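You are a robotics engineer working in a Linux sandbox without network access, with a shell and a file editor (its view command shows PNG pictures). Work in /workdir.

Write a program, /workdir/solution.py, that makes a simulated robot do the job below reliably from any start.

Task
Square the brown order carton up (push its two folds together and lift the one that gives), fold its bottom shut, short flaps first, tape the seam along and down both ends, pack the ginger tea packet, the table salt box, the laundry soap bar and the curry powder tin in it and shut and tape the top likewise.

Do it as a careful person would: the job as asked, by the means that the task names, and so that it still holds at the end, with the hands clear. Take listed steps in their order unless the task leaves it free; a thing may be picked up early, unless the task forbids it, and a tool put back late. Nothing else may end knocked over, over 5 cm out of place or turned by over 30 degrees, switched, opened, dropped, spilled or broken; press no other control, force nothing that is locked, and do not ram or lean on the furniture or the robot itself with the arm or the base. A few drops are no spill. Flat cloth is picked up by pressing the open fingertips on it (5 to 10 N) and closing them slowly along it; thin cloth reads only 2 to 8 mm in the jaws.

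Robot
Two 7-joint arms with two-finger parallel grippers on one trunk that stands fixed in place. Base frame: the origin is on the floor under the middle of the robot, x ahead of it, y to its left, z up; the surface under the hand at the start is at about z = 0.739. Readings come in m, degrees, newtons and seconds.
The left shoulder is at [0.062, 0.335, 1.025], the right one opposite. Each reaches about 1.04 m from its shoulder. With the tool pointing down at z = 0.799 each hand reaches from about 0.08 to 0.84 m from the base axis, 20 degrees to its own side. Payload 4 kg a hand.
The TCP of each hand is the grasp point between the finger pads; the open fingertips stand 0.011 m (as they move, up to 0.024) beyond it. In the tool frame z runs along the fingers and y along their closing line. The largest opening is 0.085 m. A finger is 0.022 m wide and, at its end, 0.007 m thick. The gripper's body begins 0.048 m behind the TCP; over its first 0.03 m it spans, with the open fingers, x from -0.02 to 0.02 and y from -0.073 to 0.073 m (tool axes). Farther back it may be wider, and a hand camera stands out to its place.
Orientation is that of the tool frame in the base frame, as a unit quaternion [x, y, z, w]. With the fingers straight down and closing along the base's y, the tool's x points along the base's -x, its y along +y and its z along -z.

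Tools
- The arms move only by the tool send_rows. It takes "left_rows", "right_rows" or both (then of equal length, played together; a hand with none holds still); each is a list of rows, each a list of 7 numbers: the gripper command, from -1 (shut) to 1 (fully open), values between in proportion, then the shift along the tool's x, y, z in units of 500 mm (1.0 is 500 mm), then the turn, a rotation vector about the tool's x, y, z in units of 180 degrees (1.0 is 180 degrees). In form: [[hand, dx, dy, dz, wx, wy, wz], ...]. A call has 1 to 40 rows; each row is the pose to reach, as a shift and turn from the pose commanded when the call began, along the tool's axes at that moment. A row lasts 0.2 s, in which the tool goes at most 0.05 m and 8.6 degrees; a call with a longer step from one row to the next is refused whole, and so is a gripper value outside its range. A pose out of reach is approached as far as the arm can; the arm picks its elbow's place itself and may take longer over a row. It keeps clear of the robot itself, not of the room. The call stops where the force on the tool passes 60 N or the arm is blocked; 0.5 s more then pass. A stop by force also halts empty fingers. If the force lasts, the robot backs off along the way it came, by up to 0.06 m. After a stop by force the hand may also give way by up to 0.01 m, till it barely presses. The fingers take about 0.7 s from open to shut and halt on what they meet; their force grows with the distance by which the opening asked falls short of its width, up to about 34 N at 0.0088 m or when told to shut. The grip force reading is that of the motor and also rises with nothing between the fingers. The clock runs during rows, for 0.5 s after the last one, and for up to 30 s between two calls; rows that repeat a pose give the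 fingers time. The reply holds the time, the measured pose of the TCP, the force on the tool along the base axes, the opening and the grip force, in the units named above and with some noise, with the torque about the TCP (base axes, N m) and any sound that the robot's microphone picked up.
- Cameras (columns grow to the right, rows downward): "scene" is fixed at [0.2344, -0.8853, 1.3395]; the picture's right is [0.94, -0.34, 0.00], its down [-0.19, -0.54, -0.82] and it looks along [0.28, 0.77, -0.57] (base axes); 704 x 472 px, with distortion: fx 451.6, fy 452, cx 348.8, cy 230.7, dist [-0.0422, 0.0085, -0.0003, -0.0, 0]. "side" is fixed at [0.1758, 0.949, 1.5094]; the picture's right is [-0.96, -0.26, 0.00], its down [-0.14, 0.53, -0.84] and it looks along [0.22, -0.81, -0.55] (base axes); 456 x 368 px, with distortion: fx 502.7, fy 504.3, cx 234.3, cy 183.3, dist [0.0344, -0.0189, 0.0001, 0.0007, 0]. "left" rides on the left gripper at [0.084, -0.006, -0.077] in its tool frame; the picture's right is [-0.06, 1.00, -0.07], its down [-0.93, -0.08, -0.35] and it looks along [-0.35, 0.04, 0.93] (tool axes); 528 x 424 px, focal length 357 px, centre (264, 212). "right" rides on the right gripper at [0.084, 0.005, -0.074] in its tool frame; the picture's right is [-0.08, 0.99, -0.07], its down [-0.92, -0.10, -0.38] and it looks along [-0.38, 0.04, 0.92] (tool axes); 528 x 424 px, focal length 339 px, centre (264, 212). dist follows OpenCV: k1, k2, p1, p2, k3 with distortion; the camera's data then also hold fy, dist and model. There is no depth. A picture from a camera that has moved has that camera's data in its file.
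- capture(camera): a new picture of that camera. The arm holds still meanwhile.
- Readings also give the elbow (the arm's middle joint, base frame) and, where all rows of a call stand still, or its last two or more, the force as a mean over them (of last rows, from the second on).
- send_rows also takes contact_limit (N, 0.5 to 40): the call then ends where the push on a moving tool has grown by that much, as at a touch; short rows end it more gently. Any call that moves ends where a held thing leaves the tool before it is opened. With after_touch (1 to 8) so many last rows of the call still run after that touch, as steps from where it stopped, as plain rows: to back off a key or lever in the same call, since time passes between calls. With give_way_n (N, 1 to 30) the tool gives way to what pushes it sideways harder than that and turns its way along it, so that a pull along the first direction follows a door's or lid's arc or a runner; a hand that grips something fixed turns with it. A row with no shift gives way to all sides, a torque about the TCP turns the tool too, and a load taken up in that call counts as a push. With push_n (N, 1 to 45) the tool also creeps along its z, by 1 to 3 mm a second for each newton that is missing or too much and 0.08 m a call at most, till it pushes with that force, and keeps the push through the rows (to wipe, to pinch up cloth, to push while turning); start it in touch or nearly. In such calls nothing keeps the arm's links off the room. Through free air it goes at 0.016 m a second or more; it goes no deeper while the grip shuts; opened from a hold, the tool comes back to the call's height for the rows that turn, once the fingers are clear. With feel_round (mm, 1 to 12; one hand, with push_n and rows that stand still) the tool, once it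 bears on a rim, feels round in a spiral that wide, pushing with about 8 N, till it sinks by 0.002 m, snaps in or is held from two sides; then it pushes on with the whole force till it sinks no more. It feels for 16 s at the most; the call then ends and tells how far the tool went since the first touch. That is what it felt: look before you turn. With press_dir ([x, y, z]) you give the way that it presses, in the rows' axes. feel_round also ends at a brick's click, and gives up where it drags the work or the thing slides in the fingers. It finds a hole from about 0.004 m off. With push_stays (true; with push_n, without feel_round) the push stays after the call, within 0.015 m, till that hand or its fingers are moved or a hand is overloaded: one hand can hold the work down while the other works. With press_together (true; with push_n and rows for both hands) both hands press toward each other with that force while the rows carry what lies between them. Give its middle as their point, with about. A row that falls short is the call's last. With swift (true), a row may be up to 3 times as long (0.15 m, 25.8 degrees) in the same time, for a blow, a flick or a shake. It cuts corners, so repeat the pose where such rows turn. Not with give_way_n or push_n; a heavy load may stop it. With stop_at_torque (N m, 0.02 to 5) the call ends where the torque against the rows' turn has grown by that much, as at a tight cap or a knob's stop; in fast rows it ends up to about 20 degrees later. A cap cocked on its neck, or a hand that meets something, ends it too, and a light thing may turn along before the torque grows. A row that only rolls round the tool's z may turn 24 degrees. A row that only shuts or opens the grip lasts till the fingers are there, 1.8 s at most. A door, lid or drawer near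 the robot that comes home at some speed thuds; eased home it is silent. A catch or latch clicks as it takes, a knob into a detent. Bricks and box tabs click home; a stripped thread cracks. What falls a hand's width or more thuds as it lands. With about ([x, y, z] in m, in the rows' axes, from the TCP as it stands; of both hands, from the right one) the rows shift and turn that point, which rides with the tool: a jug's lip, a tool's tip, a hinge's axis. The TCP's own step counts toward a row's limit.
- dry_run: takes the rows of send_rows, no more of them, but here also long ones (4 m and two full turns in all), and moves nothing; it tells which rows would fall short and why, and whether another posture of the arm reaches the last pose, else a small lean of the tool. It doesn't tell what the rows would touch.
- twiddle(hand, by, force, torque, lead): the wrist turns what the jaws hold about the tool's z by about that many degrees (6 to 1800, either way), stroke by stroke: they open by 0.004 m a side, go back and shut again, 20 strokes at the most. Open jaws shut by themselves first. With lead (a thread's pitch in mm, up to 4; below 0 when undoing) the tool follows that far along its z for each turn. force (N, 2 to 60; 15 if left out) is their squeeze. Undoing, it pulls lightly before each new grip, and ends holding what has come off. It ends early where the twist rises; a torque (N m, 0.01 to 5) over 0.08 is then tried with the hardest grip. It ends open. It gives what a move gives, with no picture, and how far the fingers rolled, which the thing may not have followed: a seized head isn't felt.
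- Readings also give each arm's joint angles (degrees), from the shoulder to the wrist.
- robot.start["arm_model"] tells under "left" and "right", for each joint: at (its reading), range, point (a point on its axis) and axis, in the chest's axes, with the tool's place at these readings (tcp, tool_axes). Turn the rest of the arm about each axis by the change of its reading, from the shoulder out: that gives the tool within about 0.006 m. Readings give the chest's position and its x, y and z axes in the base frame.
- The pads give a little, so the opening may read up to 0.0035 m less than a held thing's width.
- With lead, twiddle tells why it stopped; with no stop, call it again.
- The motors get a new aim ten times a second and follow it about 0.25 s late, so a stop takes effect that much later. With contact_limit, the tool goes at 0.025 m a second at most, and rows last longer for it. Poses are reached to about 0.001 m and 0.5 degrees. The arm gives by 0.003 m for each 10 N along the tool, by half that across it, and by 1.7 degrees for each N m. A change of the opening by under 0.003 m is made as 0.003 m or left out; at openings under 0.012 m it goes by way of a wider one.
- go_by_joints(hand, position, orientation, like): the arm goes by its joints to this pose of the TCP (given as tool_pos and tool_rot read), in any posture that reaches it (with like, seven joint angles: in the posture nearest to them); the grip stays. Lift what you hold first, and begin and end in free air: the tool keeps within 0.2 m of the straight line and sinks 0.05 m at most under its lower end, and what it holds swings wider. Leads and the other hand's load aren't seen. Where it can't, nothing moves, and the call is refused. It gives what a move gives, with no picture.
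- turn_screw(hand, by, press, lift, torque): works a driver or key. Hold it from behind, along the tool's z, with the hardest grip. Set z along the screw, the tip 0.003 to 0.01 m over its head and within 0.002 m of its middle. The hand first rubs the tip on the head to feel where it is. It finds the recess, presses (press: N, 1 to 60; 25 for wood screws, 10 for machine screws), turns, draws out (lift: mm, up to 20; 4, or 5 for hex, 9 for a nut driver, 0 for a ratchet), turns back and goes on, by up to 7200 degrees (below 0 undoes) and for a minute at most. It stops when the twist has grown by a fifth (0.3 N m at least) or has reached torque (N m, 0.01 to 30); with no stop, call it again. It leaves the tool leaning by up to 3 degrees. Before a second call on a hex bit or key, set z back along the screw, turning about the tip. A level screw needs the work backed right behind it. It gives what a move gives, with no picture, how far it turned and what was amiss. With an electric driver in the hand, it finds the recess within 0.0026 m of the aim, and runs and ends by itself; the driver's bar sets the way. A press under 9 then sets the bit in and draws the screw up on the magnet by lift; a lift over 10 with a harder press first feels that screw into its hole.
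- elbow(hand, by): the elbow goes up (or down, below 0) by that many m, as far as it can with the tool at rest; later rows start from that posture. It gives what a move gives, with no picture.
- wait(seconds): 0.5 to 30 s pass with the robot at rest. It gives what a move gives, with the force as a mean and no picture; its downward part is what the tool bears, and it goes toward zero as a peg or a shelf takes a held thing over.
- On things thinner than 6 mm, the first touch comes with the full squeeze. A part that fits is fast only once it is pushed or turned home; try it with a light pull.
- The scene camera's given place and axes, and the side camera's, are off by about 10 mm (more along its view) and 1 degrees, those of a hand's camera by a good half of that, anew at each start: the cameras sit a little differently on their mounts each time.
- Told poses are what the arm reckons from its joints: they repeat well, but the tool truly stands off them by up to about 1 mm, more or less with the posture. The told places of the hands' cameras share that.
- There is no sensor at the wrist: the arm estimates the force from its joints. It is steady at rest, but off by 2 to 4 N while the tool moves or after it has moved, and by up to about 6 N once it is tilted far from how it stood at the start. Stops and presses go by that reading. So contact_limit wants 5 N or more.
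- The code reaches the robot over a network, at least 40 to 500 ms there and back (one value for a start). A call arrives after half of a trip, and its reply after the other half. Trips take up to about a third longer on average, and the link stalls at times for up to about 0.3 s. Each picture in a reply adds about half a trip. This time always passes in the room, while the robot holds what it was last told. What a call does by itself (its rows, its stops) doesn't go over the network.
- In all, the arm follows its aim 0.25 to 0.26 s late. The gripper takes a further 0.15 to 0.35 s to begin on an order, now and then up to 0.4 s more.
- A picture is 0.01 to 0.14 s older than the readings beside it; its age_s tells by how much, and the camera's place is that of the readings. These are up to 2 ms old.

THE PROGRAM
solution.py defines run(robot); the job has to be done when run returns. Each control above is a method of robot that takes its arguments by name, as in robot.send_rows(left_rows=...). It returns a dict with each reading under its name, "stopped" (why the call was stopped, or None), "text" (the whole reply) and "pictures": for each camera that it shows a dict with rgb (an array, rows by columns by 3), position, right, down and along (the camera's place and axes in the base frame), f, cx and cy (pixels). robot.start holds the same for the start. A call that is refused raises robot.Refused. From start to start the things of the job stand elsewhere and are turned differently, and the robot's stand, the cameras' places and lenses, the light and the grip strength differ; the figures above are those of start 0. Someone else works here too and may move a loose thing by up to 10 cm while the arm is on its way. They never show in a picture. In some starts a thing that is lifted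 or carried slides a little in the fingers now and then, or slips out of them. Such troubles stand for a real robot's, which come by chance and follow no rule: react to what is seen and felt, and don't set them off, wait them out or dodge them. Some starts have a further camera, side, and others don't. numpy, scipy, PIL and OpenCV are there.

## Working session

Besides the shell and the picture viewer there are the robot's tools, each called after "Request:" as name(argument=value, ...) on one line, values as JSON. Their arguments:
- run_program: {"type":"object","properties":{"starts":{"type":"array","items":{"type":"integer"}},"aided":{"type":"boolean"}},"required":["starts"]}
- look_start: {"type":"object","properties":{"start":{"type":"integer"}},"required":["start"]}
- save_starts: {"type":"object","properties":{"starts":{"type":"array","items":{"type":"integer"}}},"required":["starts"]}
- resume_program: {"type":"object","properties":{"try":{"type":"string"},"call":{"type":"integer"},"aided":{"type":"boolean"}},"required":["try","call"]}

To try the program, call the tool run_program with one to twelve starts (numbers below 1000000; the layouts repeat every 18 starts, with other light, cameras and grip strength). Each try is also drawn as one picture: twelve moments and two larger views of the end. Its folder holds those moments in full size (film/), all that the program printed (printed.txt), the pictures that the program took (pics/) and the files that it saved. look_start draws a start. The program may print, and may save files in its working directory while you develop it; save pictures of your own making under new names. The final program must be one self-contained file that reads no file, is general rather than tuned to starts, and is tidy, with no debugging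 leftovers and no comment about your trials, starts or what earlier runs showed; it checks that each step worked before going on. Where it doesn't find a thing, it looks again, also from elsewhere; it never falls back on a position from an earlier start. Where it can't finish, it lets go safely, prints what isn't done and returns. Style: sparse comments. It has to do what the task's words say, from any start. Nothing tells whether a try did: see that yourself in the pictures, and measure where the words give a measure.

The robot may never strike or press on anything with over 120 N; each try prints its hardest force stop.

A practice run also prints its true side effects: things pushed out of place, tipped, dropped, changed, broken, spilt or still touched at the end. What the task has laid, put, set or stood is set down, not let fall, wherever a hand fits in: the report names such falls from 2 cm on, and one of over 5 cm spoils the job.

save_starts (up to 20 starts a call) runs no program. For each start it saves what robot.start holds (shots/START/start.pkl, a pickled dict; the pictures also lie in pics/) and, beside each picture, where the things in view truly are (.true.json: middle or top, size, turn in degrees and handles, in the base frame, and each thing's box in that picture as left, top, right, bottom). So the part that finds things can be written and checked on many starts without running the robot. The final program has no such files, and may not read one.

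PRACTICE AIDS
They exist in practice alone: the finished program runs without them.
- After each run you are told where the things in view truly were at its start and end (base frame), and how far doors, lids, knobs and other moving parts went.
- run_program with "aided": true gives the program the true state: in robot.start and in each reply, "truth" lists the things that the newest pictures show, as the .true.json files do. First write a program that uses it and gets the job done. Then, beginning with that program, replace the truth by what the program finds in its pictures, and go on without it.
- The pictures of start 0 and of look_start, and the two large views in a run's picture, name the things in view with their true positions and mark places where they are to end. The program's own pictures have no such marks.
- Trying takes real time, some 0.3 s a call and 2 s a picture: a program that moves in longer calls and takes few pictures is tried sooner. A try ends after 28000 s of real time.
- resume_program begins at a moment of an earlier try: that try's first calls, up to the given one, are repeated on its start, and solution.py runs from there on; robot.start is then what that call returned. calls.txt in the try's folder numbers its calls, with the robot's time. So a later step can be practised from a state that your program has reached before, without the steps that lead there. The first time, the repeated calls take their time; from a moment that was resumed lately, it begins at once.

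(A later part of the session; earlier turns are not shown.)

Request:
run_program(starts=[221,246,248,247], aided=true)

```text
start 221: the program ran to its end; ended at 1341 s after 431 calls; force stops 0; side effects: none; picture: runs/067_start221/film.png
truly, at the start (base frame, m): brown order carton middle [0.375, -0.137, 0.732], turned -92.0 degrees; ginger tea packet middle [0.41, 0.251, 0.748], turned 75.0 degrees; brown order carton inside top [0.331, -0.136, 0.809], turned -92.0 degrees; table salt box middle [0.355, 0.041, 0.75], turned 12.0 degrees; laundry soap bar middle [0.481, 0.03, 0.747], turned 22.0 degrees; curry powder tin middle [0.458, 0.099, 0.751], turned 11.0 degrees; brown order carton back top flap middle [0.459, -0.29, 0.741], turned to 0.0 degrees (shut 90.0, open 0.0); brown order carton right top flap middle [0.454, -0.32, 0.735], turned to -0.0 degrees (shut 90.0, open 0.0); brown order carton back wall middle [0.37, -0.287, 0.741], turned to 178.0 degrees (shut 90.0, open 0.0); brown order carton right wall middle [0.369, -0.318, 0.735], turned to 2.0 degrees (shut 90.0, open 0.0); brown order carton back bottom flap middle [0.281, -0.284, 0.741], turned to 0.0 degrees (shut 90.0, open 0.0); brown order carton front top flap middle [0.464, -0.141, 0.732], turned to 0.0 degrees (shut 90.0, open 0.0); brown order carton right bottom flap middle [0.284, -0.314, 0.735], turned to -0.0 degrees (shut 90.0, open 0.0); brown order carton left top flap middle [0.461, -0.11, 0.739], turned to 0.0 degrees (shut 90.0, open 0.0); brown order carton left wall middle [0.376, -0.107, 0.739], turned to 2.0 degrees (shut 90.0, open 0.0); carton leaflet middle [0.715, -0.126, 0.863], turned -99.0 degrees
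truly, at the end (base frame, m): brown order carton middle [0.405, -0.054, 0.783], turned 29.0 degrees; ginger tea packet middle [0.412, -0.141, 0.755], turned 119.0 degrees; brown order carton inside top [0.442, -0.121, 0.738], turned 29.0 degrees; table salt box middle [0.41, -0.139, 0.793], turned -60.0 degrees; laundry soap bar middle [0.476, -0.102, 0.754], turned -60.0 degrees; curry powder tin middle [0.478, -0.1, 0.792], turned -39.0 degrees; brown order carton right top flap middle [0.503, -0.087, 0.83], turned to 90.0 degrees (shut 90.0, open 0.0); brown order carton left top flap middle [0.383, -0.154, 0.83], turned to 90.0 degrees (shut 90.0, open 0.0); brown order carton back top flap middle [0.462, -0.154, 0.833], turned to 90.2 degrees (shut 90.0, open 0.0); brown order carton front top flap middle [0.423, -0.087, 0.833], turned to 90.3 degrees (shut 90.0, open 0.0); brown order carton right wall middle [0.536, -0.068, 0.783], turned to 89.5 degrees (shut 90.0, open 0.0); brown order carton left wall middle [0.35, -0.173, 0.783], turned to 89.5 degrees (shut 90.0, open 0.0); brown order carton back wall middle [0.481, -0.187, 0.783], turned to 90.5 degrees (shut 90.0, open 0.0); brown order carton right bottom flap middle [0.503, -0.087, 0.736], turned to 89.7 degrees (shut 90.0, open 0.0); brown order carton left bottom flap middle [0.383, -0.154, 0.736], turned to 89.7 degrees (shut 90.0, open 0.0); brown order carton back bottom flap middle [0.462, -0.154, 0.732], turned to 90.0 degrees (shut 90.0, open 0.0)
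truly, parts that move: brown order carton back top flap turns from 90 (shut) to 0 (open) degrees: 0 at the start, -79.9 to 90.4 on the way, 90.2 at the end; brown order carton right top flap turns from 90 (shut) to 0 (open) degrees: -0 at the start, -2.2 to 95.3 on the way, 90 at the end; brown order carton back wall turns from 90 (shut) to 0 (open) degrees: 178 at the start, 46.2 to 178 on the way, 90.5 at the end; brown order carton right wall turns from 90 (shut) to 0 (open) degrees: 2 at the start, 2 to 133.8 on the way, 89.5 at the end; brown order carton back bottom flap turns from 90 (shut) to 0 (open) degrees: 0 at the start, 0 to 90.3 on the way, 90 at the end; brown order carton front top flap turns from 90 (shut) to 0 (open) degrees: 0 at the start, -79.7 to 90.6 on the way, 90.3 at the end; brown order carton right bottom flap turns from 90 (shut) to 0 (open) degrees: -0 at the start, -0.2 to 93.5 on the way, 89.7 at the end; brown order carton left top flap turns from 90 (shut) to 0 (open) degrees: 0 at the start, -1.2 to 95 on the way, 90 at the end
reached 14 end setbacks 1

start 246: the program ran to its end; ended at 1362 s after 484 calls; force stops 0; side effects: none; picture: runs/067_start246/film.png
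truly, at the start (base frame, m): brown order carton middle [0.43, -0.141, 0.733], turned -69.0 degrees; ginger tea packet middle [0.566, 0.252, 0.749], turned -18.0 degrees; brown order carton inside top [0.389, -0.157, 0.81], turned -69.0 degrees; table salt box middle [0.403, 0.092, 0.751], turned 91.0 degrees; laundry soap bar middle [0.556, 0.138, 0.748], turned -176.0 degrees; curry powder tin middle [0.449, 0.232, 0.752], turned -64.0 degrees; brown order carton back top flap middle [0.567, -0.248, 0.742], turned to 0.0 degrees (shut 90.0, open 0.0); brown order carton back wall middle [0.484, -0.281, 0.742], turned to 178.0 degrees (shut 90.0, open 0.0); brown order carton front top flap middle [0.513, -0.109, 0.733], turned to 0.0 degrees (shut 90.0, open 0.0); brown order carton left top flap middle [0.498, -0.082, 0.74], turned to 0.0 degrees (shut 90.0, open 0.0); brown order carton right top flap middle [0.575, -0.278, 0.736], turned to -0.0 degrees (shut 90.0, open 0.0); brown order carton left wall middle [0.419, -0.113, 0.74], turned to 2.0 degrees (shut 90.0, open 0.0); brown order carton right wall middle [0.495, -0.309, 0.736], turned to 2.0 degrees (shut 90.0, open 0.0); brown order carton back bottom flap middle [0.402, -0.313, 0.742], turned to 0.0 degrees (shut 90.0, open 0.0); brown order carton front bottom flap middle [0.347, -0.173, 0.733], turned to 0.0 degrees (shut 90.0, open 0.0); brown order carton left bottom flap middle [0.34, -0.144, 0.74], turned to 0.0 degrees (shut 90.0, open 0.0)
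truly, at the end (base frame, m): brown order carton middle [0.473, 0.005, 0.784], turned 20.0 degrees; ginger tea packet middle [0.465, -0.081, 0.756], turned -70.0 degrees; brown order carton inside top [0.499, -0.067, 0.739], turned 20.0 degrees; table salt box middle [0.465, -0.08, 0.794], turned 110.0 degrees; laundry soap bar middle [0.537, -0.055, 0.755], turned 110.0 degrees; curry powder tin middle [0.538, -0.055, 0.793], turned -19.0 degrees; brown order carton back top flap middle [0.514, -0.103, 0.834], turned to 90.2 degrees (shut 90.0, open 0.0); brown order carton left top flap middle [0.435, -0.09, 0.831], turned to 90.0 degrees (shut 90.0, open 0.0); brown order carton front top flap middle [0.486, -0.031, 0.834], turned to 90.3 degrees (shut 90.0, open 0.0); brown order carton right top flap middle [0.565, -0.044, 0.831], turned to 90.0 degrees (shut 90.0, open 0.0); brown order carton back wall middle [0.527, -0.139, 0.784], turned to 90.7 degrees (shut 90.0, open 0.0); brown order carton left wall middle [0.4, -0.103, 0.784], turned to 89.3 degrees (shut 90.0, open 0.0); brown order carton right wall middle [0.601, -0.03, 0.784], turned to 89.3 degrees (shut 90.0, open 0.0); brown order carton left bottom flap middle [0.435, -0.09, 0.737], turned to 89.7 degrees (shut 90.0, open 0.0); brown order carton back bottom flap middle [0.514, -0.103, 0.733], turned to 90.0 degrees (shut 90.0, open 0.0); brown order carton front bottom flap middle [0.486, -0.031, 0.733], turned to 90.0 degrees (shut 90.0, open 0.0)
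truly, parts that move: brown order carton back top flap turns from 90 (shut) to 0 (open) degrees: 0 at the start, -80.5 to 90.3 on the way, 90.2 at the end; brown order carton back wall turns from 90 (shut) to 0 (open) degrees: 178 at the start, 47.9 to 178 on the way, 90.7 at the end; brown order carton front top flap turns from 90 (shut) to 0 (open) degrees: 0 at the start, -78.6 to 90.6 on the way, 90.3 at the end; brown order carton left top flap turns from 90 (shut) to 0 (open) degrees: 0 at the start, -1.4 to 97.6 on the way, 90 at the end; brown order carton right top flap turns from 90 (shut) to 0 (open) degrees: -0 at the start, -2.1 to 95.3 on the way, 90 at the end; brown order carton left wall turns from 90 (shut) to 0 (open) degrees: 2 at the start, 2 to 132.1 on the way, 89.3 at the end; brown order carton right wall turns from 90 (shut) to 0 (open) degrees: 2 at the start, 2 to 132.1 on the way, 89.3 at the end; brown order carton back bottom flap turns from 90 (shut) to 0 (open) degrees: 0 at the start, 0 to 90.3 on the way, 90 at the end
reached 14 end setbacks 1

start 248: the program ran to its end; ended at 1084 s after 406 calls; force stops 0; side effects: none; picture: runs/067_start248/film.png
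truly, at the start (base frame, m): brown order carton middle [0.524, -0.171, 0.737], turned -125.0 degrees; ginger tea packet middle [0.353, 0.266, 0.753], turned -102.0 degrees; brown order carton inside top [0.488, -0.146, 0.814], turned -125.0 degrees; table salt box middle [0.385, 0.049, 0.755], turned -117.0 degrees; laundry soap bar middle [0.555, 0.195, 0.752], turned -160.0 degrees; curry powder tin middle [0.498, 0.088, 0.756], turned 49.0 degrees; brown order carton back wall middle [0.438, -0.294, 0.746], turned to 178.0 degrees (shut 90.0, open 0.0); brown order carton back top flap middle [0.51, -0.345, 0.746], turned to 0.0 degrees (shut 90.0, open 0.0); brown order carton back bottom flap middle [0.365, -0.243, 0.746], turned to 0.0 degrees (shut 90.0, open 0.0); brown order carton right bottom flap middle [0.351, -0.27, 0.739], turned to -0.0 degrees (shut 90.0, open 0.0); brown order carton left wall middle [0.541, -0.147, 0.743], turned to 2.0 degrees (shut 90.0, open 0.0); brown order carton front top flap middle [0.597, -0.222, 0.737], turned to 0.0 degrees (shut 90.0, open 0.0); brown order carton left top flap middle [0.611, -0.196, 0.743], turned to 0.0 degrees (shut 90.0, open 0.0); brown order carton front bottom flap middle [0.451, -0.12, 0.737], turned to 0.0 degrees (shut 90.0, open 0.0); brown order carton left bottom flap middle [0.472, -0.098, 0.743], turned to 0.0 degrees (shut 90.0, open 0.0); carton leaflet middle [0.816, -0.132, 0.868], turned -66.0 degrees
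truly, at the end (base frame, m): brown order carton middle [0.479, -0.063, 0.787], turned 15.0 degrees; ginger tea packet middle [0.464, -0.148, 0.76], turned -76.0 degrees; brown order carton inside top [0.499, -0.137, 0.743], turned 15.0 degrees; table salt box middle [0.463, -0.145, 0.798], turned 105.0 degrees; laundry soap bar middle [0.537, -0.128, 0.759], turned 105.0 degrees; curry powder tin middle [0.538, -0.127, 0.797], turned -26.0 degrees; brown order carton front top flap middle [0.489, -0.1, 0.838], turned to 90.3 degrees (shut 90.0, open 0.0); brown order carton back top flap middle [0.511, -0.174, 0.838], turned to 90.3 degrees (shut 90.0, open 0.0); brown order carton left top flap middle [0.433, -0.154, 0.834], turned to 90.0 degrees (shut 90.0, open 0.0); brown order carton right top flap middle [0.566, -0.12, 0.834], turned to 90.0 degrees (shut 90.0, open 0.0); brown order carton back wall middle [0.52, -0.211, 0.787], turned to 90.8 degrees (shut 90.0, open 0.0); brown order carton left wall middle [0.397, -0.165, 0.787], turned to 89.2 degrees (shut 90.0, open 0.0); brown order carton right wall middle [0.603, -0.11, 0.787], turned to 89.2 degrees (shut 90.0, open 0.0); brown order carton left bottom flap middle [0.433, -0.154, 0.741], turned to 89.7 degrees (shut 90.0, open 0.0); brown order carton back bottom flap middle [0.511, -0.174, 0.737], turned to 90.0 degrees (shut 90.0, open 0.0); brown order carton front bottom flap middle [0.489, -0.1, 0.737], turned to 90.0 degrees (shut 90.0, open 0.0)
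truly, parts that move: brown order carton back wall turns from 90 (shut) to 0 (open) degrees: 178 at the start, 48 to 178 on the way, 90.8 at the end; brown order carton back top flap turns from 90 (shut) to 0 (open) degrees: 0 at the start, -80.1 to 90.3 on the way, 90.3 at the end; brown order carton back bottom flap turns from 90 (shut) to 0 (open) degrees: 0 at the start, 0 to 90.3 on the way, 90 at the end; brown order carton right bottom flap turns from 90 (shut) to 0 (open) degrees: -0 at the start, -0.3 to 94.7 on the way, 89.7 at the end; brown order carton left wall turns from 90 (shut) to 0 (open) degrees: 2 at the start, 2 to 132 on the way, 89.2 at the end; brown order carton front top flap turns from 90 (shut) to 0 (open) degrees: 0 at the start, -78.4 to 90.6 on the way, 90.3 at the end; brown order carton left top flap turns from 90 (shut) to 0 (open) degrees: 0 at the start, -1.2 to 95.8 on the way, 90 at the end; brown order carton front bottom flap turns from 90 (shut) to 0 (open) degrees: 0 at the start, 0 to 90.6 on the way, 90 at the end
reached 14 end setbacks 0

start 247: the program ran to its end; ended at 1137 s after 421 calls; force stops 0; side effects: none; picture: runs/067_start247/film.png
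truly, at the start (base frame, m): ginger tea packet middle [0.506, 0.148, 0.766], turned -99.0 degrees; brown order carton inside top [0.442, -0.05, 0.827], turned -66.0 degrees; table salt box middle [0.392, 0.275, 0.768], turned -169.0 degrees; laundry soap bar middle [0.379, 0.134, 0.765], turned 85.0 degrees; curry powder tin middle [0.585, 0.317, 0.769], turned 80.0 degrees; brown order carton back wall middle [0.543, -0.169, 0.759], turned to 178.0 degrees (shut 90.0, open 0.0); brown order carton back bottom flap middle [0.462, -0.205, 0.759], turned to 0.0 degrees (shut 90.0, open 0.0); brown order carton right wall middle [0.556, -0.196, 0.753], turned to 2.0 degrees (shut 90.0, open 0.0); brown order carton right bottom flap middle [0.478, -0.231, 0.753], turned to -0.0 degrees (shut 90.0, open 0.0); brown order carton back top flap middle [0.625, -0.133, 0.759], turned to 0.0 degrees (shut 90.0, open 0.0); brown order carton right top flap middle [0.633, -0.162, 0.753], turned to -0.0 degrees (shut 90.0, open 0.0); brown order carton front bottom flap middle [0.402, -0.067, 0.75], turned to 0.0 degrees (shut 90.0, open 0.0); brown order carton left wall middle [0.471, -0.004, 0.757], turned to 2.0 degrees (shut 90.0, open 0.0); brown order carton left bottom flap middle [0.393, -0.038, 0.757], turned to 0.0 degrees (shut 90.0, open 0.0); brown order carton front top flap middle [0.564, 0.004, 0.75], turned to 0.0 degrees (shut 90.0, open 0.0); brown order carton left top flap middle [0.548, 0.03, 0.757], turned to 0.0 degrees (shut 90.0, open 0.0)
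truly, at the end (base frame, m): brown order carton middle [0.435, 0.06, 0.801], turned 25.0 degrees; ginger tea packet middle [0.434, -0.026, 0.773], turned -65.0 degrees; brown order carton inside top [0.468, -0.01, 0.756], turned 25.0 degrees; table salt box middle [0.433, -0.027, 0.811], turned 115.0 degrees; laundry soap bar middle [0.503, 0.005, 0.772], turned 115.0 degrees; brown order carton back top flap middle [0.484, -0.045, 0.851], turned to 90.2 degrees (shut 90.0, open 0.0); brown order carton front top flap middle [0.451, 0.025, 0.851], turned to 90.3 degrees (shut 90.0, open 0.0); brown order carton left top flap middle [0.406, -0.039, 0.848], turned to 90.0 degrees (shut 90.0, open 0.0); brown order carton right top flap middle [0.53, 0.019, 0.848], turned to 90.0 degrees (shut 90.0, open 0.0); brown order carton back wall middle [0.5, -0.08, 0.801], turned to 90.3 degrees (shut 90.0, open 0.0); brown order carton left wall middle [0.371, -0.055, 0.801], turned to 89.7 degrees (shut 90.0, open 0.0); brown order carton right wall middle [0.565, 0.035, 0.801], turned to 89.7 degrees (shut 90.0, open 0.0); brown order carton back bottom flap middle [0.484, -0.045, 0.75], turned to 90.0 degrees (shut 90.0, open 0.0); brown order carton left bottom flap middle [0.406, -0.039, 0.754], turned to 89.7 degrees (shut 90.0, open 0.0); brown order carton front bottom flap middle [0.451, 0.025, 0.75], turned to 90.0 degrees (shut 90.0, open 0.0); brown order carton right bottom flap middle [0.53, 0.019, 0.754], turned to 89.7 degrees (shut 90.0, open 0.0)
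truly, parts that move: brown order carton back wall turns from 90 (shut) to 0 (open) degrees: 178 at the start, 45 to 178 on the way, 90.3 at the end; brown order carton back bottom flap turns from 90 (shut) to 0 (open) degrees: 0 at the start, 0 to 90.3 on the way, 90 at the end; brown order carton right wall turns from 90 (shut) to 0 (open) degrees: 2 at the start, 2 to 135 on the way, 89.7 at the end; brown order carton right bottom flap turns from 90 (shut) to 0 (open) degrees: -0 at the start, -0.5 to 94 on the way, 89.7 at the end; brown order carton back top flap turns from 90 (shut) to 0 (open) degrees: 0 at the start, -79.7 to 90.3 on the way, 90.2 at the end; brown order carton right top flap turns from 90 (shut) to 0 (open) degrees: -0 at the start, -1.4 to 95.5 on the way, 90 at the end; brown order carton front bottom flap turns from 90 (shut) to 0 (open) degrees: 0 at the start, 0 to 90.6 on the way, 90 at the end; brown order carton left wall turns from 90 (shut) to 0 (open) degrees: 2 at the start, 2 to 135 on the way, 89.7 at the end
reached 14 end setbacks 0
```

```bash
cd /workdir && python3 dev/sum.py 067 2>&1 | cut -c1-220 | head -80
```

```text
## 067_start221 layout 5
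[0] station [0.44 -0.12 0.749] 210 70 flat [0.373 -0.212 0.736] in the way 3
[1] confirm 59 table salt f69/10
[1] Setback: the table salt box has moved
[1] confirm 70 table salt f66/10
   felt -10.6 1.0 -0.5 tape __......:...:.....S|_.......:...:....S| time 1338s
## 067_start246 layout 12
[0] station [0.5 -0.07 0.751] 200 90 flat [0.458 -0.211 0.737] in the way 3
[2] best draw_in motion [(1081, (0, 0))] r12-tape1@1/12
[6] GUN droop 0.0 slide 0 bias [-2.5 0.5] true: nose -17.1 centre [6. -0. -11.]
[6] GUN droop 0.0 slide 0 bias [-2.5 0.5] true: nose -20.7 centre [7. -1. -14.]
[6] GUN droop 0.0 slide 0 bias [-2.5 0.5] true: nose -20.7 centre [6. -1. -14.]
[6] Setback: the tape does not stick
[6] 198 546s put:bot.attempt(raised(place, -0.001), |r F[2 1 3] gap22 g22 d[0 0 4] stopped in row 8 (right hand): CONTACT
[6] GUN droop 14.9 slide -8 bias [-4.5 1.3] true: nose -1.7 centre [-2. -0. -1.]
[6] GUN droop 16.5 slide -9 bias [-4.5 1.3] true: nose -2.0 centre [-1. -1. -0.]
[6] GUN droop 16.5 slide -9 bias [-4.5 1.3] true: nose -2.1 centre [-1. -1. -1.]
[6] 269 731s put:bot.attempt(raised(place, -0.001), |r F[3 0 3] gap22 g22 d[-1 0 2] stopped in row 8 (right hand): CONTACT
[12] GUN droop 5.4 slide -3 bias [-3.7 2.4] true: nose -0.8 centre [-2. -0. 1.]
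[12] GUN droop 7.1 slide -4 bias [-3.7 2.4] true: nose +0.5 centre [-2. -2. 0.]
[12] GUN droop 6.4 slide -4 bias [-3.7 2.4] true: nose -0.1 centre [-2. -1. 0.]
   felt -9.2 0.4 -0.7 tape ___________.._....:... 7/5/R/0 8/6/RR/-1 9/5/R/0 __.. 9/4/R/0 S|_.......:.. 7/4/R/0 10/4/R/-1 13/3/RR/0 __..S| 8/4/RR/0 S| time 1360s
## 067_start247 layout 13
[0] station [0.47 -0.01 0.768] 205 95 flat [0.512 -0.1 0.754] in the way 3
[8] best tumble motion [(1307, (0, 0))] lS1305q4=142@1/17
[8] find 243 s85 s79 f69 f36 brown orde err [-1.1 -0.8 -0.7] dy-7.0 corner 91.2 folds [90. 90. 0. 0.] moved [-0. -2.] 0
[12] GUN droop 2.7 slide 2 bias [-3. 0.9] true: nose +1.8 centre [2. -1. 2.]
   felt 7.6 0.5 -0.2 tape _......:...:.....S|......:...:.....S| time 1136s
## 067_start248 layout 14
[0] station [0.5 -0.14 0.755] 195 90 flat [0.481 -0.232 0.741] in the way 2
   felt -5.5 0.3 -0.5 tape _......:...:.....S|......:...:.....S| time 1083s
```

```bash
cd /workdir && cat src/d_job.py
```

```text
class Job:
    def __init__(self, robot):
        self.bot = Bot(robot)
        self.eyes = Eyes(self.bot)
        self.things = self.bot.things
        self.station = self.seam = self.gun_style = None
        self.gun_place = self.gun_seen = self.gun_bias = self.gun_hold = None
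        self.pushes = 0
        self.taken = {}
        self.loose = list(GOODS)
        self.stacks = {1: [], -1: []}
        self.taped = [False, False]

    @property
    def carton(self):
        return self.things[CARTON]

    def steps(self):
        """What is to be done, how, and how to tell that it is done."""
        return [('find the things', self.survey, lambda: self.seam is not None),
                ('move the goods aside', self.make_room, lambda: not self.in_the_way()),
                ('draw the carton in', self.draw_in, lambda: self.placed(2, X)),
                ('square the carton up', self.square, lambda: self.carton.corner > 70),
                ('turn it bottom up', lambda: self.tumble(0), lambda: self.carton.R[2, 2] < -0.5),
                ('line it up', self.line_up, lambda: self.placed(0, self.seam)),
                ('shut and tape the bottom', self.seal, self.sealed),
                ('put the tape gun aside', self.return_gun, self.gun_is_back),
                ('turn it upright', lambda: self.tumble(1), lambda: self.carton.R[2, 2] > 0.5),
                ('line it up again', self.line_up, lambda: self.placed(0, self.seam)),
                ('spread the top flaps', self.spread, lambda: self.carton.lean() < -25),
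                ('pack the goods', self.pack, lambda: not self.loose),
                ('shut and tape the top', self.seal, self.sealed),
                ('put the tape gun back', self.return_gun, self.gun_is_back)]

    def achieve(self, action, done):
        upset = False
        for _ in range(2 * TRIES):
            if not upset and done():
                return
            try:
                (self.withdraw if upset else action)()
                if self.seam is not None:
                    self.eyes.find(CARTON)
                upset = False
            except Trouble as trouble:
                print(f'Setback: {trouble}')
                upset = True
        require(not upset and done(), 'trying again did not help')

    def withdraw(self):
        """Takes the hands off the work and puts back what they hold."""
        bot = self.bot
        for h in HANDS[::-1]:
            p, R = bot.aim[h]
            if p[2] < bot.table + 0.24:
                bot.attempt({h: (p + (Z - R[:, 2]) * 0.045, R)}, pace=0.015)
        for h in HANDS:
            if bot.load[h]:
                self.put(*self.taken[h])
        self.eyes.park(*HANDS)

    def expect(self, *cartons):
        """The next look tells whether the carton has become one of these or is as it was."""
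        self.things[CARTON], *self.eyes.otherwise = *cartons, self.carton

    def placed(self, axis, way):
        return (np.linalg.norm((self.carton.centre - self.station)[:2]) < 0.025
                and abs(self.carton.R[:, axis] @ way) > cos_sin(8)[0])

    def sealed(self):
        return self.taped[self.carton.upper] and self.carton.lean() == 90

    def gun_is_back(self):
        return self.gun_place is None

    def survey(self):
        bot, eyes = self.bot, self.eyes
        self.things.pop(CARTON, None)
        eyes.look_round()
        flat = next(eyes.leads(CARTON), None)
        require(flat, f'the {CARTON} is not to be seen')
        self.things[CARTON] = flat
        (above, on), = bot.best(lambda *style: [[self.on_flat('left', *style, z) for z in (0.12, 0)]], *STANCES, jaw=SHUT)
        bot.travel([above, on], SHUT)
        self.level(self.feel(on, 0.02))
        bot.move(above)
        eyes.calibrate()
        eyes.look_round()
        eyes.find(CARTON, ['right'])
        for name in (LEAFLET, GUN):
            eyes.find(name, ['right'])
        eyes.park('right')
        for name in GOODS:
            eyes.find(name, ['left'])
        self.choose_station()

    def on_flat(self, h, lean, roll, height):
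        """Shut fingertips over that hand's end of the flat carton."""
        out = self.carton.R[:, 0] * self.bot.arm[h].side
        point = np.r_[(self.carton.centre + out * 0.13)[:2], self.bot.table + FLAT_TOP[h] + height]
        away = swung(X, Y, heading(point - self.bot.arm[h].shoulder))
        return {h: touching(frame(swung(-Z, away, lean), away) @ turn(Z, roll), point, Z)}

    def feel(self, step, doubt):
        """How much higher than expected the hand meets what lies under it."""
        bot, (h,) = self.bot, step
        bot.move(raised(step, doubt), pace=0.02, hold=2)
        require(bot.attempt(raised(step, -doubt - 0.004), pace=0.0015, contact_limit=7), 'the table is not to be felt')
        rise = bot.pose(h)[0][2] - step[h][0][2]
        bot.move(raised(step, rise + 0.005), hold=1)
        bot.settle(h, bot.aim[h])
        return rise

    def level(self, rise):
        self.bot.table += rise
        for thing in self.things.values():
            thing.centre = thing.centre + Z * rise

    def spots(self, edge, leaflet, gun):
        """Places on the table, and how much each lacks of that room to its edges, the leaflet and the tape gun."""
        grid = np.array([(x, y, self.bot.table + 0.02)
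                         for x in np.arange(0.28, 0.76, 0.01) for y in np.arange(-0.4, 0.55, 0.01)])
        return grid, (np.maximum(0, edge + self.eyes.top.distance(grid))
                      + np.maximum(0, leaflet - self.things[LEAFLET].distance(grid))
                      + np.maximum(0, gun - self.things[GUN].distance(grid)))

    def choose_station(self):
        """Settles where the carton is worked on, which way its seam runs, and how the tape gun is held."""
        bot = self.bot
        spots, lack = self.spots(0.14, 0.18, 0.27)
        off = np.linalg.norm(spots[:, :2] - HANDY, axis=1) / 0.1
        self.station = spots[(off ** 3 + (lack / 0.005) ** 2).argmin()]
        tops = [np.r_[self.station[:2], bot.table + height] for height in (0.105, 0.18)]
        gun = self.things[GUN]

        def strain(choice):
            seam, grasp = choice[0], gun_grasp(*choice[1])
            return (sum(bot.rate(wielded(sum(self.taping(top, seam), []), grasp), SHUT, (CARTON, *GOODS)) for top in tops)
                    + bot.rate({'right': carried(grasp, 0, gun.centre, gun.R)}, SHUT, (GUN, CARTON)))

        seams = [swung(X, Y, deg) for deg in range(170, 226, 5)]
        self.seam, self.gun_style = min(itertools.product(seams, GRASPS), key=strain)

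    def crowding(self, name, points, room):
        """How much these points lack of that room to the work, the flat carton and the other goods."""
        work = Box(self.station, np.eye(3), WORK_AREA)
        boxes = [work, self.carton] + [self.things[good] for good in GOODS if good != name]
        return sum(np.maximum(0, room - box.distance(points)) for box in boxes)

    def in_the_way(self):
        return [name for name in GOODS if self.crowding(name, self.things[name].spine(), 0.055).any()]

    def make_room(self):
        todo = self.in_the_way()
        while todo:
            name = self.easiest(todo)
            good = self.eyes.find(name, ['left'])
            spots, lack = self.spots(0.06, 0.13, 0.12)
            lack += self.crowding(name, spots, 0.1)
            spot = spots[(np.linalg.norm(spots - good.centre, axis=1) - spots[:, 1] * 0.5 + 100 * lack).argmin()]
            self.transfer(name, np.r_[spot[:2], self.bot.table], range(-180, 180, 45), 0.07)
            self.eyes.park('right')
            todo.remove(name)

    def draw_in(self):
        """Slides the flat carton under both hands' fingertips to the station."""
        bot, flat = self.bot, self.carton
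        goal, yaw = np.r_[self.station[:2], flat.centre[2]], -heading(flat.R[:, 2])

        def motion(h, *style):
            def at(s, height):
                to = flat.centre + s * (goal - flat.centre)
                return {h: carried(self.on_flat(h, *style, height)[h], flat.centre, to, turn(Z, yaw * s * s))}

            return [at(0, 0.1), at(0, 0.01)], [at(s, -DRAG) for s in np.linspace(0, 1, 9)], [at(1, 0.1)]

        phases = near, slide, leave = bot.each(motion, *STANCES, jaw=SHUT)
        bot.travel(sum(phases, []), SHUT)
        bot.move(near)
        bot.move(slide, pace=0.008, deg=3)
        bot.move(leave)
        self.things[CARTON] = flat.but(centre=goal, R=turn(Z, yaw) @ flat.R)

    def square(self):
        """The folds give only where the fingers' edges meet them at the height of the crease. Card springs back,
        so the corner is taken well past square."""
        bot, flat = self.bot, self.carton
        left, _, back = flat.R.T
        half, wall = HALF_LENGTH - SKIN, 2 * (HALF_WIDTH - SKIN)
        base = np.r_[flat.centre[:2], bot.table] + left * cos_sin(flat.corner)[0] * wall / 2
        rise = dict.fromkeys(HANDS, 0.0)

        def foot(corner):
            return base - left * np.interp(corner, [30, 90], [0, cos_sin(flat.corner)[0] * wall / 2])

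        def at(tilt, camera, corner, squeeze=0.0, press=0.005, away=0.0):
            up = swung(Z, -back, tilt * min(1, (corner - 2) / 40))
            R = frame(-swung(up, left, np.interp(corner, [30, 95], [6, 35])), left)
            prop = foot(corner) + left * (half + 2 * SKIN * cos_sin(corner)[1] - squeeze + away) + Z * (0.0016 + away)
            edge = foot(corner) - left * (half - squeeze) + Z * SKIN + swung(-left, Z, corner) * (wall - press)
            S = frame(-swung(up, -left, np.interp(corner, [30, 90], [10, 4])), back * camera)
            poses = touching(R, prop, left, Z), (edge - S @ [0, -np.sign(S[:, 1] @ left) * OPEN / 2, tip_length(OPEN)], S)
            return {h: shifted(pose, Z * rise[h]) for h, pose in zip(HANDS, poses)}

        def motion(*style):
            ready = at(*style, flat.corner, -0.012, 0)
            return ([raised(ready, 0.1)], [ready], [at(*style, flat.corner, 0.005, 0)],
                    [at(*style, 30, squeeze, 0) for squeeze in np.arange(0.006, 0.035, 0.004) if flat.corner < 20],
                    [at(*style, corner) for corner in range(45, 101, 5) if corner > flat.corner],
                    [at(*style, 100, away=0.15)], [at(*style, corner, away=0.15) for corner in range(104, 134, 4)],
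                    [at(*style, corner, 0, 0.002, 0.15) for corner in range(124, 75, -8)] + [at(*style, 74, 0, -0.06, 0.15)])

        jaw, styles = {'left': 0, 'right': OPEN}, ((0, -12, 12, 24), (1, -1))
        phases = bot.best(motion, *styles, jaw=jaw)
        bot.travel(sum(phases, []), jaw)
        self.eyes.confirm(CARTON, HANDS)
        if flat.corner < 20:
            felt = [self.feel(raised(only(h, phases[1])[0], -OFF_TABLE[h]), 0.006) for h in HANDS]
            self.level(np.mean(felt))
            rise.update(zip(HANDS, felt + np.array([0.5, 1]) * (0, 0.002, -0.002)[self.pushes % 3]))
            self.pushes += 1
        above, ready, touch, pushes, lift, leave, crease, ease = bot.best(motion, *styles, jaw=jaw)
        bot.move(ready, pace=0.015)
        self.expect(*(flat.but(centre=foot(corner) + swung(-left, Z, corner) * wall / 2 + Z * 2 * SKIN, corner=corner)
                      for corner in (84, 60, 35)))
        bot.move(touch, pace=0.003, hold=1)
        for push in pushes:
            bot.move(push, pace=0.01, hold=2)
            if sum((bot.pose(h)[0] - pushes[0][h][0]) @ swung(left, -Z, 12) * bot.arm[h].side for h in HANDS) < 0.015:
                break
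            if push is pushes[-1] or bot.force('left') @ left > 38:
                bot.move(touch + ready + above, pace=0.01)
                raise Trouble('the folds do not give')
        bot.move(lift, pace=0.01)
        bot.move(leave)
        bot.move(crease, pace=0.012, hold=14)
        bot.move(ease)

    def tumble(self, axis):
        """Clamps the carton between both hands and gives it a quarter turn about one of its level axes."""
        bot, carton = self.bot, self.carton
        side = carton.R[:, axis] * np.sign(carton.R[1, axis])
        ahead = np.cross(side, Z)
        yaw = turn(Z, 90 - heading(side))
        after = carton.but(R=yaw @ turn(side, 90) @ carton.R, corner=90)
        corners = after.panels().reshape(-1, 3)

        def place(roll, lift):
            R = yaw @ turn(side, roll)
            return np.r_[self.station[:2], bot.table + lift - (corners @ (R @ carton.R)[2]).min()], R

        def motion(h, roll, slope):
            n, up = side * bot.arm[h].side, swung(Z, ahead, roll)

            def clamp(apart, to=carton.centre, R=np.eye(3)):
                pose = touching(frame(-swung(n, up, slope), -up), carton.centre + n * (half + apart), n, gap=OPEN)
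                return {h: carried(pose, carton.centre, to, R)}

            return ([raised(clamp(0.04), 0.06), clamp(0.03)], [clamp(-CLAMP)],
                    [raised(clamp(-CLAMP), 0.025)] + [clamp(-CLAMP, *place(r, 0.025)) for r in range(0, 91, 10)],
                    [clamp(apart, *place(90, 0.001)) for apart in (-CLAMP, 0.02)], [clamp(0.045, *place(90, 0.06))])

        half = (HALF_LENGTH, HALF_WIDTH)[axis] + SKIN
        phases = near, close, carry, release, leave = bot.each(motion, range(-70, 1, 10), (15, 25, 40, 55), jaw=WIDE)
        bot.travel(sum(phases, []), WIDE)
        bot.move(near)
        bot.move(close, pace=0.005, hold=2)
        self.expect(after.but(centre=place(90, 0)[0]))
        why = bot.attempt(carry, pace=0.015, deg=5)
        if why:
            bot.move(carry[:1] + close + near[::-1], pace=0.01, deg=5)
            raise Trouble(why)
        bot.move(release, pace=0.005)
        bot.move(leave)

    def line_up(self):
        """Pinches both short flaps and turns the carton, held square, till its seam runs the way the tape will."""
        bot, carton = self.bot, self.carton
        end = carton.R[:, 0] * np.sign(carton.R[:, 0] @ (Y - self.seam))
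        wall = carton.R @ swung(-X, Y, carton.corner)
        skew, yaw = wrap(heading(carton.R[:, 1]) - heading(wall)), wrap(heading(-self.seam) - heading(end))
        goal = np.r_[self.station[:2], carton.centre[2]]
        jaw = dict.fromkeys(HANDS, 0.035)

        def motion(h, camera, lean):
            def at(s):
                R = turn(Z, s * (yaw + skew)) @ frame(-swung(Z, wall, lean), wall * camera)
                out = turn(Z, s * yaw) @ end * bot.arm[h].side
                tip = carton.centre + s * (goal - carton.centre) + out * HALF_LENGTH + Z * (SHORT_HINGE + FLAP - 0.028)
                return {h: (tip - R[:, 2] * tip_length(0), R)}

            return ([raised(at(0), 0.06), at(0)], [raised(at(s), 0.006) for s in np.linspace(0, 1, 13)] + [at(1)],
                    [raised(at(1), 0.06)])

        phases = near, carry, leave = bot.each(motion, (1, -1), range(-30, 31, 15), jaw=jaw)
        bot.travel(sum(phases, []), jaw)
        bot.move(near, pace=0.015, contact_limit=BUMP)
        bot.grip(**SHUT)
        self.expect(carton.but(centre=goal, R=turn(Z, yaw) @ carton.R, corner=90))
< truncated lines 302-380 >
...on.folded(70, 5), carton.folded(90, 50)]
        for h in HANDS:
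            phases = bot.best(motion, [h], (25, 35, 45), (0, 8, 16), (1, -1), jaw={h: 0})
            near, folding = (only(h, phase) for phase in phases)
            bot.travel(near + folding, SHUT)
            bot.move(near)
            bot.move(folding, pace=0.012, hold=8)
            if h == 'left':
                bot.move({'right': shifted(bot.aim['right'], Z * 0.11)}, pace=0.015)
            require(abs(bot.pose(h)[0][2] - folding[-2][h][0][2]) < 0.007, f'the {h} flap does not lie down')

        hold = self.taping(carton.top(), seam)[0][0]['left']
        bot.move([{'left': shifted(bot.aim['left'], Z * 0.005)}, {'left': shifted(hold, Z * (HOLD_DOWN + 0.001))},
                  {'left': hold}], pace=0.006, deg=4, hold=2)
        bot.move({'right': shifted(bot.aim['right'], Z * 0.08 - left * 0.05)}, pace=0.015)
        self.things[CARTON] = carton.folded(90, 90)

    def taping(self, top, seam):
        """The left hand holds the flaps down; the gun's roller goes up one end, along, and down the other."""
        left = np.cross(seam, Z)
        R = frame(-swung(Z, left, 25), left)
        edge = left * -0.011 * cos_sin(25)[0] - Z * HOLD_DOWN
        on_seam = touching(R, top + seam * 0.05 + left * 0.004 + edge, Z)
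        beside = touching(R, top + seam * 0.02 + left * 0.064 + edge, Z)
        end = HALF_LENGTH + SKIN
        wall, lid = ROLLER_RADIUS - WALL_PRESS, ROLLER_RADIUS - TOP_PRESS

        def at(hold, s, z, tilt):
            return {'left': hold, 'right': (top + seam * s + Z * z, frame(-left, -swung(Z, seam, tilt)))}

        depths, sag = (-0.01, -0.027, -TAB), 0.005
        marks = [(s, lid, np.interp(s, [-0.085, 0.104], [5, 55])) for s in np.linspace(-0.098, 0.104, 10)]
        return ([at(on_seam, -end - 0.035, 0.04, 5), at(on_seam, -end - 0.024, -TAB, 5)],
                [at(on_seam, -end - wall, z, 5) for z in depths[::-1]],
                [at(on_seam, s, 0.022, 5) for s in (-end - ROLLER_RADIUS, marks[0][0])],
                [at(on_seam, *mark) for mark in marks[:2]],
                [at(pose, *marks[1]) for pose in (shifted(on_seam, Z * 0.025), shifted(beside, Z * 0.025), beside)],
                [at(beside, *mark) for mark in marks[2:]],
                [at(beside, end + s, z, 55) for s, z in ((-0.004, 0.02), (0.02, 0.02), (0.02, depths[0] + sag))],
                [at(beside, end + wall, z + sag, 55) for z in depths],
                [at(beside, end + wall, sag - TAB, tilt) for tilt in range(47, 26, -5)])

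    def tape(self):
        bot, eyes = self.bot, self.eyes
        eyes.otherwise = []
        carton = eyes.find(CARTON, ['right'])
        eyes.otherwise = [carton.folded(90, 50)]
        seam, left = self.stance()
        phases = self.taping(carton.top(), seam)
        gun = eyes.find(GUN, ['right'])
        require(within(bot.pose('left'), phases[0][0]['left'], 0.04), 'the flaps are no longer held')
        self.take_gun(gun)
        for _ in range(2):
            bot.travel(only('right', wielded(sum(phases, []), self.gun_hold)), skip=(GUN,))
            self.check_gun()
        try:
            self.roll_tape(*phases)
        finally:
            reached = self.roller() - carton.top()
            away = seam * np.sign(reached @ seam) * 0.035
            bot.attempt([{'right': shifted(bot.aim['right'], away + Z * z)} for z in (0.005, 0.11 - reached[2])], pace=0.015)
            bot.attempt({'left': shifted(bot.aim['left'], Z * 0.08 + left * 0.05)}, pace=0.015)

    def return_gun(self):
        gun, place = self.eyes.find(GUN, ['right']), self.gun_place
        handle = gun.centre + [BUTT, HANDLE] @ gun.R.T
        if within((gun.centre, gun.R), (place.centre, place.R), 0.02):
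            self.gun_place = None
        elif min(self.things[name].distance(handle).min() for name in (CARTON, LEAFLET)) < 0.075:
            self.drag_gun(gun)
        elif gun.R[2, 2] < 0:
            self.flip_gun(gun)
        else:
            self.take_gun(gun)
            self.put(*self.taken['right'])

    def on_butt(self, gun, camera, lean, cant=0, shift=0):
        nose = unit(gun.R[:, 0] * [1, 1, 0])
        R = turn(nose, cant) @ frame(swung(-Z, nose, lean), nose * camera)
        return {'right': touching(R, np.r_[(gun.centre + gun.R @ BUTT)[:2], self.bot.table + 0.005] + shift, Z, gap=0.045)}

    def drag_gun(self, gun):
        """Slides a fallen gun out to where a hand fits over it."""
        home = (self.gun_place.centre - gun.centre) * [1, 1, 0]
        home *= min(1, 0.15 / np.linalg.norm(home))
        (take, leave), = self.bot.best(lambda *style: [[self.on_butt(gun, *style, shift) for shift in (0, home)]],
                                       (1, -1), (0, 20, 40, -20), (0, 18, -18, 35, -35), jaw={'right': 0.045}, skip=(GUN,))
        self.seize(GUN, take, 0.045, 0, [])
        self.bot.move(leave, pace=0.01)
        self.let_go(leave, 0.07, 0.045)
        self.things[GUN] = gun.but(centre=gun.centre + home)

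    def flip_gun(self, gun):
        """Lifted by its butt, a gun that fell on its roll swings down in the fingers and is trailed onto its plate."""
        bot = self.bot

        def arc(lying, sweep, camera, lean):
            ahead = lying.R[:, 0] * [sweep, sweep, 0]
            return [self.on_butt(lying, camera, lean * s, 0, ahead + swung(-ahead, Z * 0.25, 75 * s))
                    for s in np.linspace(0, 1, 9)]

        def motion(camera, lean):
            up, down = arc(gun, 0.25, camera, lean), arc(self.gun_place, 0.335, -camera, 45)[::-1]
            return up + [raised(up[-1], 0.06)], [raised(down[0], 0.06)] + down

        up, down = bot.best(motion, (1, -1), (45, 30), jaw={'right': 0.045}, skip=(GUN,))
        self.seize(GUN, up[0], 0.045, 0, [(0, 0, 0.17, 0.085), (0, 0, 0.25, 0.05)])
        bot.move(up, pace=0.015)
        bot.travel(down, skip=(GUN,))
        bot.move(down[:-1], pace=0.015)
        bot.attempt(down[-1], pace=0.005, contact_limit=BUMP)
        self.let_go(down[-1], 0.09, 0.045)
        self.things[GUN] = self.gun_place

    def take_gun(self, gun):
        self.gun_place = self.gun_place or gun
        grasp = gun_grasp(*self.gun_style)
        take = {'right': carried(grasp, 0, gun.centre, gun.R)}
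        self.seize(GUN, take, 0.05, 0, gun_spheres(grasp))
        self.gun_seen = self.eyes.gun_in_hand(self.gun_style)
        self.gun_bias = self.gun_seen - self.gun_style
        self.lift(take)
        self.check_gun()

    def check_gun(self):
        """Follows the gun where it has slid or turned in the fingers."""
        self.gun_seen = self.eyes.gun_in_hand(self.gun_seen)
        self.gun_hold = gun_grasp(*self.gun_seen - self.gun_bias)
        self.bot.load['right'] = gun_spheres(self.gun_hold)
        self.taken['right'] = GUN, {'right': carried(self.gun_hold, 0, self.gun_place.centre, self.gun_place.R)}, 0.07, 0.05

    def roller(self):
        gun = held_gun(self.bot.pose('right'), self.gun_hold)
        return gun.centre + gun.R @ ROLLER

    def roll_tape(self, near, up, over, start, swap, along, corner, down, cut):
        """The tape is heard to rip off the roll for each stretch that sticks, and to snap when it is cut."""
        bot, offset = self.bot, np.zeros(3)
        seam, left = self.stance()

        def go(steps, shift=offset, pace=0.005):
            bot.move(only('right', wielded(steps, self.gun_hold, shift)), pace=pace, deg=3, hold=2)

        def lay(marks, way):
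            for before, mark in zip(marks[1:2] + marks, marks):
                bot.heard = ''
                for _ in range(8):
                    go([mark])
                    stuck, off = 'rip' in bot.heard, self.roller() - mark['right'][0]
                    lack = ROLLER_GIVE - (offset - off) @ way
                    offset[:] += way * np.clip(lack, -0.002 if stuck else 0.001, 0.003) - left * (off @ left) / 2
                    if stuck:
                        break
                    if lack < 0:
                        self.check_gun()
                        go([mark, before], way * -0.014)
                        go([before])
                require(stuck and ('snap' not in bot.heard or mark is down[-1]), 'the tape does not stick')

        def begin(lead, marks, way, doubt):
            go(lead, 0, 0.012)
            offset[:] = -way * doubt
            lay(marks, way)

        require(abs(bot.gap('right') - 0.022) < 0.005, f'the {GUN} sits askew in the fingers')
        begin(near, up, seam, 0.007)
        begin(over, start, -Z, 0.001)
        bot.move(only('left', swap), pace=0.015, hold=2)
        lay(along, -Z)
        begin(corner, down, -seam, 0.003)
        for step in cut:
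            if not bot.heard.endswith('snap'):
                go([step])
        require('snap' in bot.heard, 'the tape was not cut')

    def spread(self):
        """Bends the long top flaps outward, so that a hand with its camera fits in."""
        bot, carton = self.bot, self.carton
        seam, left = self.stance()

        def motion(lean):
            def at(fold):
                return {h: on_flap(frame(-swung(Z, out, lean), out), carton.centre + out * HALF_WIDTH + Z * LONG_HINGE,
                                   -out, fold, 0.06) for h, out in zip(HANDS, (left, -left))}

            return ([raised(at(-12), 0.06), at(-12)], [at(fold) for fold in range(0, 81, 10)],
                    [at(fold) for fold in range(70, 19, -10)] + [raised(at(20), 0.06)])

        phases = near, bend, leave = bot.best(motion, (20, 30), jaw=SHUT)
        bot.travel(sum(phases, []), SHUT)
        bot.move(near)
        self.expect(carton.folded(0, -45))
        bot.move(bend, pace=0.012, hold=12)
        bot.move(leave)

    def seize(self, name, take, opening, squeeze, spheres):
        bot, (h,) = self.bot, take
        bot.travel([raised(take, 0.09), take], {h: opening})
        self.eyes.confirm(name, [h])
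        bot.move(take, pace=0.015, contact_limit=BUMP)
        bot.grip(**{h: squeeze})
        if not bot.holds(h):
            bot.grip(**{h: opening})
            raise Trouble(f'the fingers missed the {name}')
        bot.load[h], self.taken[h] = spheres, (name, take, 0.07, opening)

    def lift(self, take):
        self.bot.move([raised(take, z) for z in (0.002, 0.006, 0.012, 0.02, 0.07)], pace=0.012, hold=2)

    def put(self, name, place, height, opening, leeway=0.04):
        bot, (h,) = self.bot, place
        bot.travel([raised(place, height), place], skip=(name,))
        bot.attempt(raised(place, -0.001), pace=0.01, contact_limit=BUMP)
        if bot.pose(h)[0][2] > place[h][0][2] + leeway:
            bot.move(raised(place, height), pace=0.015)
            raise Trouble(f'something is in the way of the {name}')
        self.let_go(place, height, opening)

    def let_go(self, place, height, opening):
        bot, (h,) = self.bot, place
        bot.load[h] = []
        bot.grip(**{h: opening})
        bot.move(raised(place, height), pace=0.015)

    def grasp(self, name, h, twist, lean):
        good = self.things[name]
        camera = turn(Z, twist) @ good.R[:, 0]
        R = frame(-swung(Z, -camera, lean), camera)
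        return {h: (good.centre + Z * (good.half[2] - 0.021) - R[:, 2] * tip_length(2 * good.half[1]), R)}

    def easiest(self, names):
        def effort(name):
            jaw = dict.fromkeys(HANDS, 2 * self.things[name].half[1] + 0.014)
            return min(self.bot.rate(self.grasp(name, h, twist, 0), jaw, (name,)) for h in HANDS for twist in twists(name))

        return min(names, key=effort)

    def transfer(self, name, foot, headings, lift, skip=()):
        bot, good = self.bot, self.things[name]
        width, goal = 2 * good.half[1], foot + Z * good.half[2]
        opening = width + 0.014

        def motion(h, twist, lean, facing):
            take = self.grasp(name, h, twist, lean)
            place = {h: carried(take[h], good.centre, goal, turn(Z, facing - heading(take[h][1][:, 0])))}
            return [raised(take, 0.07), take], [raised(place, lift), place]

        (_, take), (_, place) = bot.best(motion, HANDS, twists(name), (0, 5, 10), headings,
                                         jaw=dict.fromkeys(HANDS, opening), skip=(name, *skip))
        h, = take
        self.eyes.park(other(h))
        self.seize(name, take, opening, width - 0.003, [(x, 0, 0.02, 0.032) for x in (-0.03, 0, 0.03)])
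        try:
            self.lift(take)
            self.put(name, place, lift, width + 0.007, 0.012)
        finally:
            if not bot.load[h]:     # set down or slipped, it lies under the hand
                p, R = carried((good.centre, good.R), take[h][0], bot.aim[h][0], bot.aim[h][1] @ take[h][1].T)
                self.things[name] = good.but(centre=np.r_[p[:2], goal[2]], R=turn(Z, heading(R[:, 0])))

    def in_carton(self, name):
        return self.carton.folded(0, 0).distance(self.things[name].centre) < 0

    def take_stock(self):
        """Returns the goods that are still to be packed."""
        for name in filter(self.in_carton, list(self.loose)):
            if not self.eyes.shows(name):
                with contextlib.suppress(Trouble):      # if it is not on the table either, the walls hide it
                    self.eyes.find(name, ['left'])
            if self.in_carton(name):
                self.loose.remove(name)
                self.stacks[np.sign((self.things[name].centre - self.carton.centre) @ self.seam)].append(name)
        return self.loose

    def pack(self):
        """Two stacks, layer by layer: the tallest thing shares one with the lowest, and the tin bears nothing."""
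        while self.take_stock():
            order = sorted(GOODS, key=lambda good: self.things[good].half[2])
            mate = dict(zip(order, order[::-1]))
            name = self.easiest([good for good in self.loose if good != TIN and mate[good] in self.loose] or self.loose)
            end = min(self.stacks, key=lambda e: (self.stacks[e] != [mate[name]], len(self.stacks[e])))
            self.eyes.find(name, ['left'])
            seam, left = self.stance()
            height = 4 * SKIN + sum(2 * self.things[good].half[2] for good in self.stacks[end])
            foot = np.r_[(self.carton.centre + seam * end * 0.039)[:2], self.bot.table + height]
            self.transfer(name, foot, (heading(left), heading(-left)), 0.21 - height, (CARTON, *GOODS.keys() - self.loose))
            self.eyes.find(CARTON)


def run(robot):
    job = Job(robot)
    steps = job.steps()
    for k, (task, action, done) in enumerate(steps):
        try:
            job.achieve(action, done)
        except (Trouble, robot.Refused) as trouble:
            print(f'Could not {task} ({trouble}). Not done: ' + ', '.join(step[0] for step in steps[k:]) + '.')
            with contextlib.suppress(Trouble, robot.Refused):
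                job.withdraw()
            return
    print('The carton is packed and sealed.')
```

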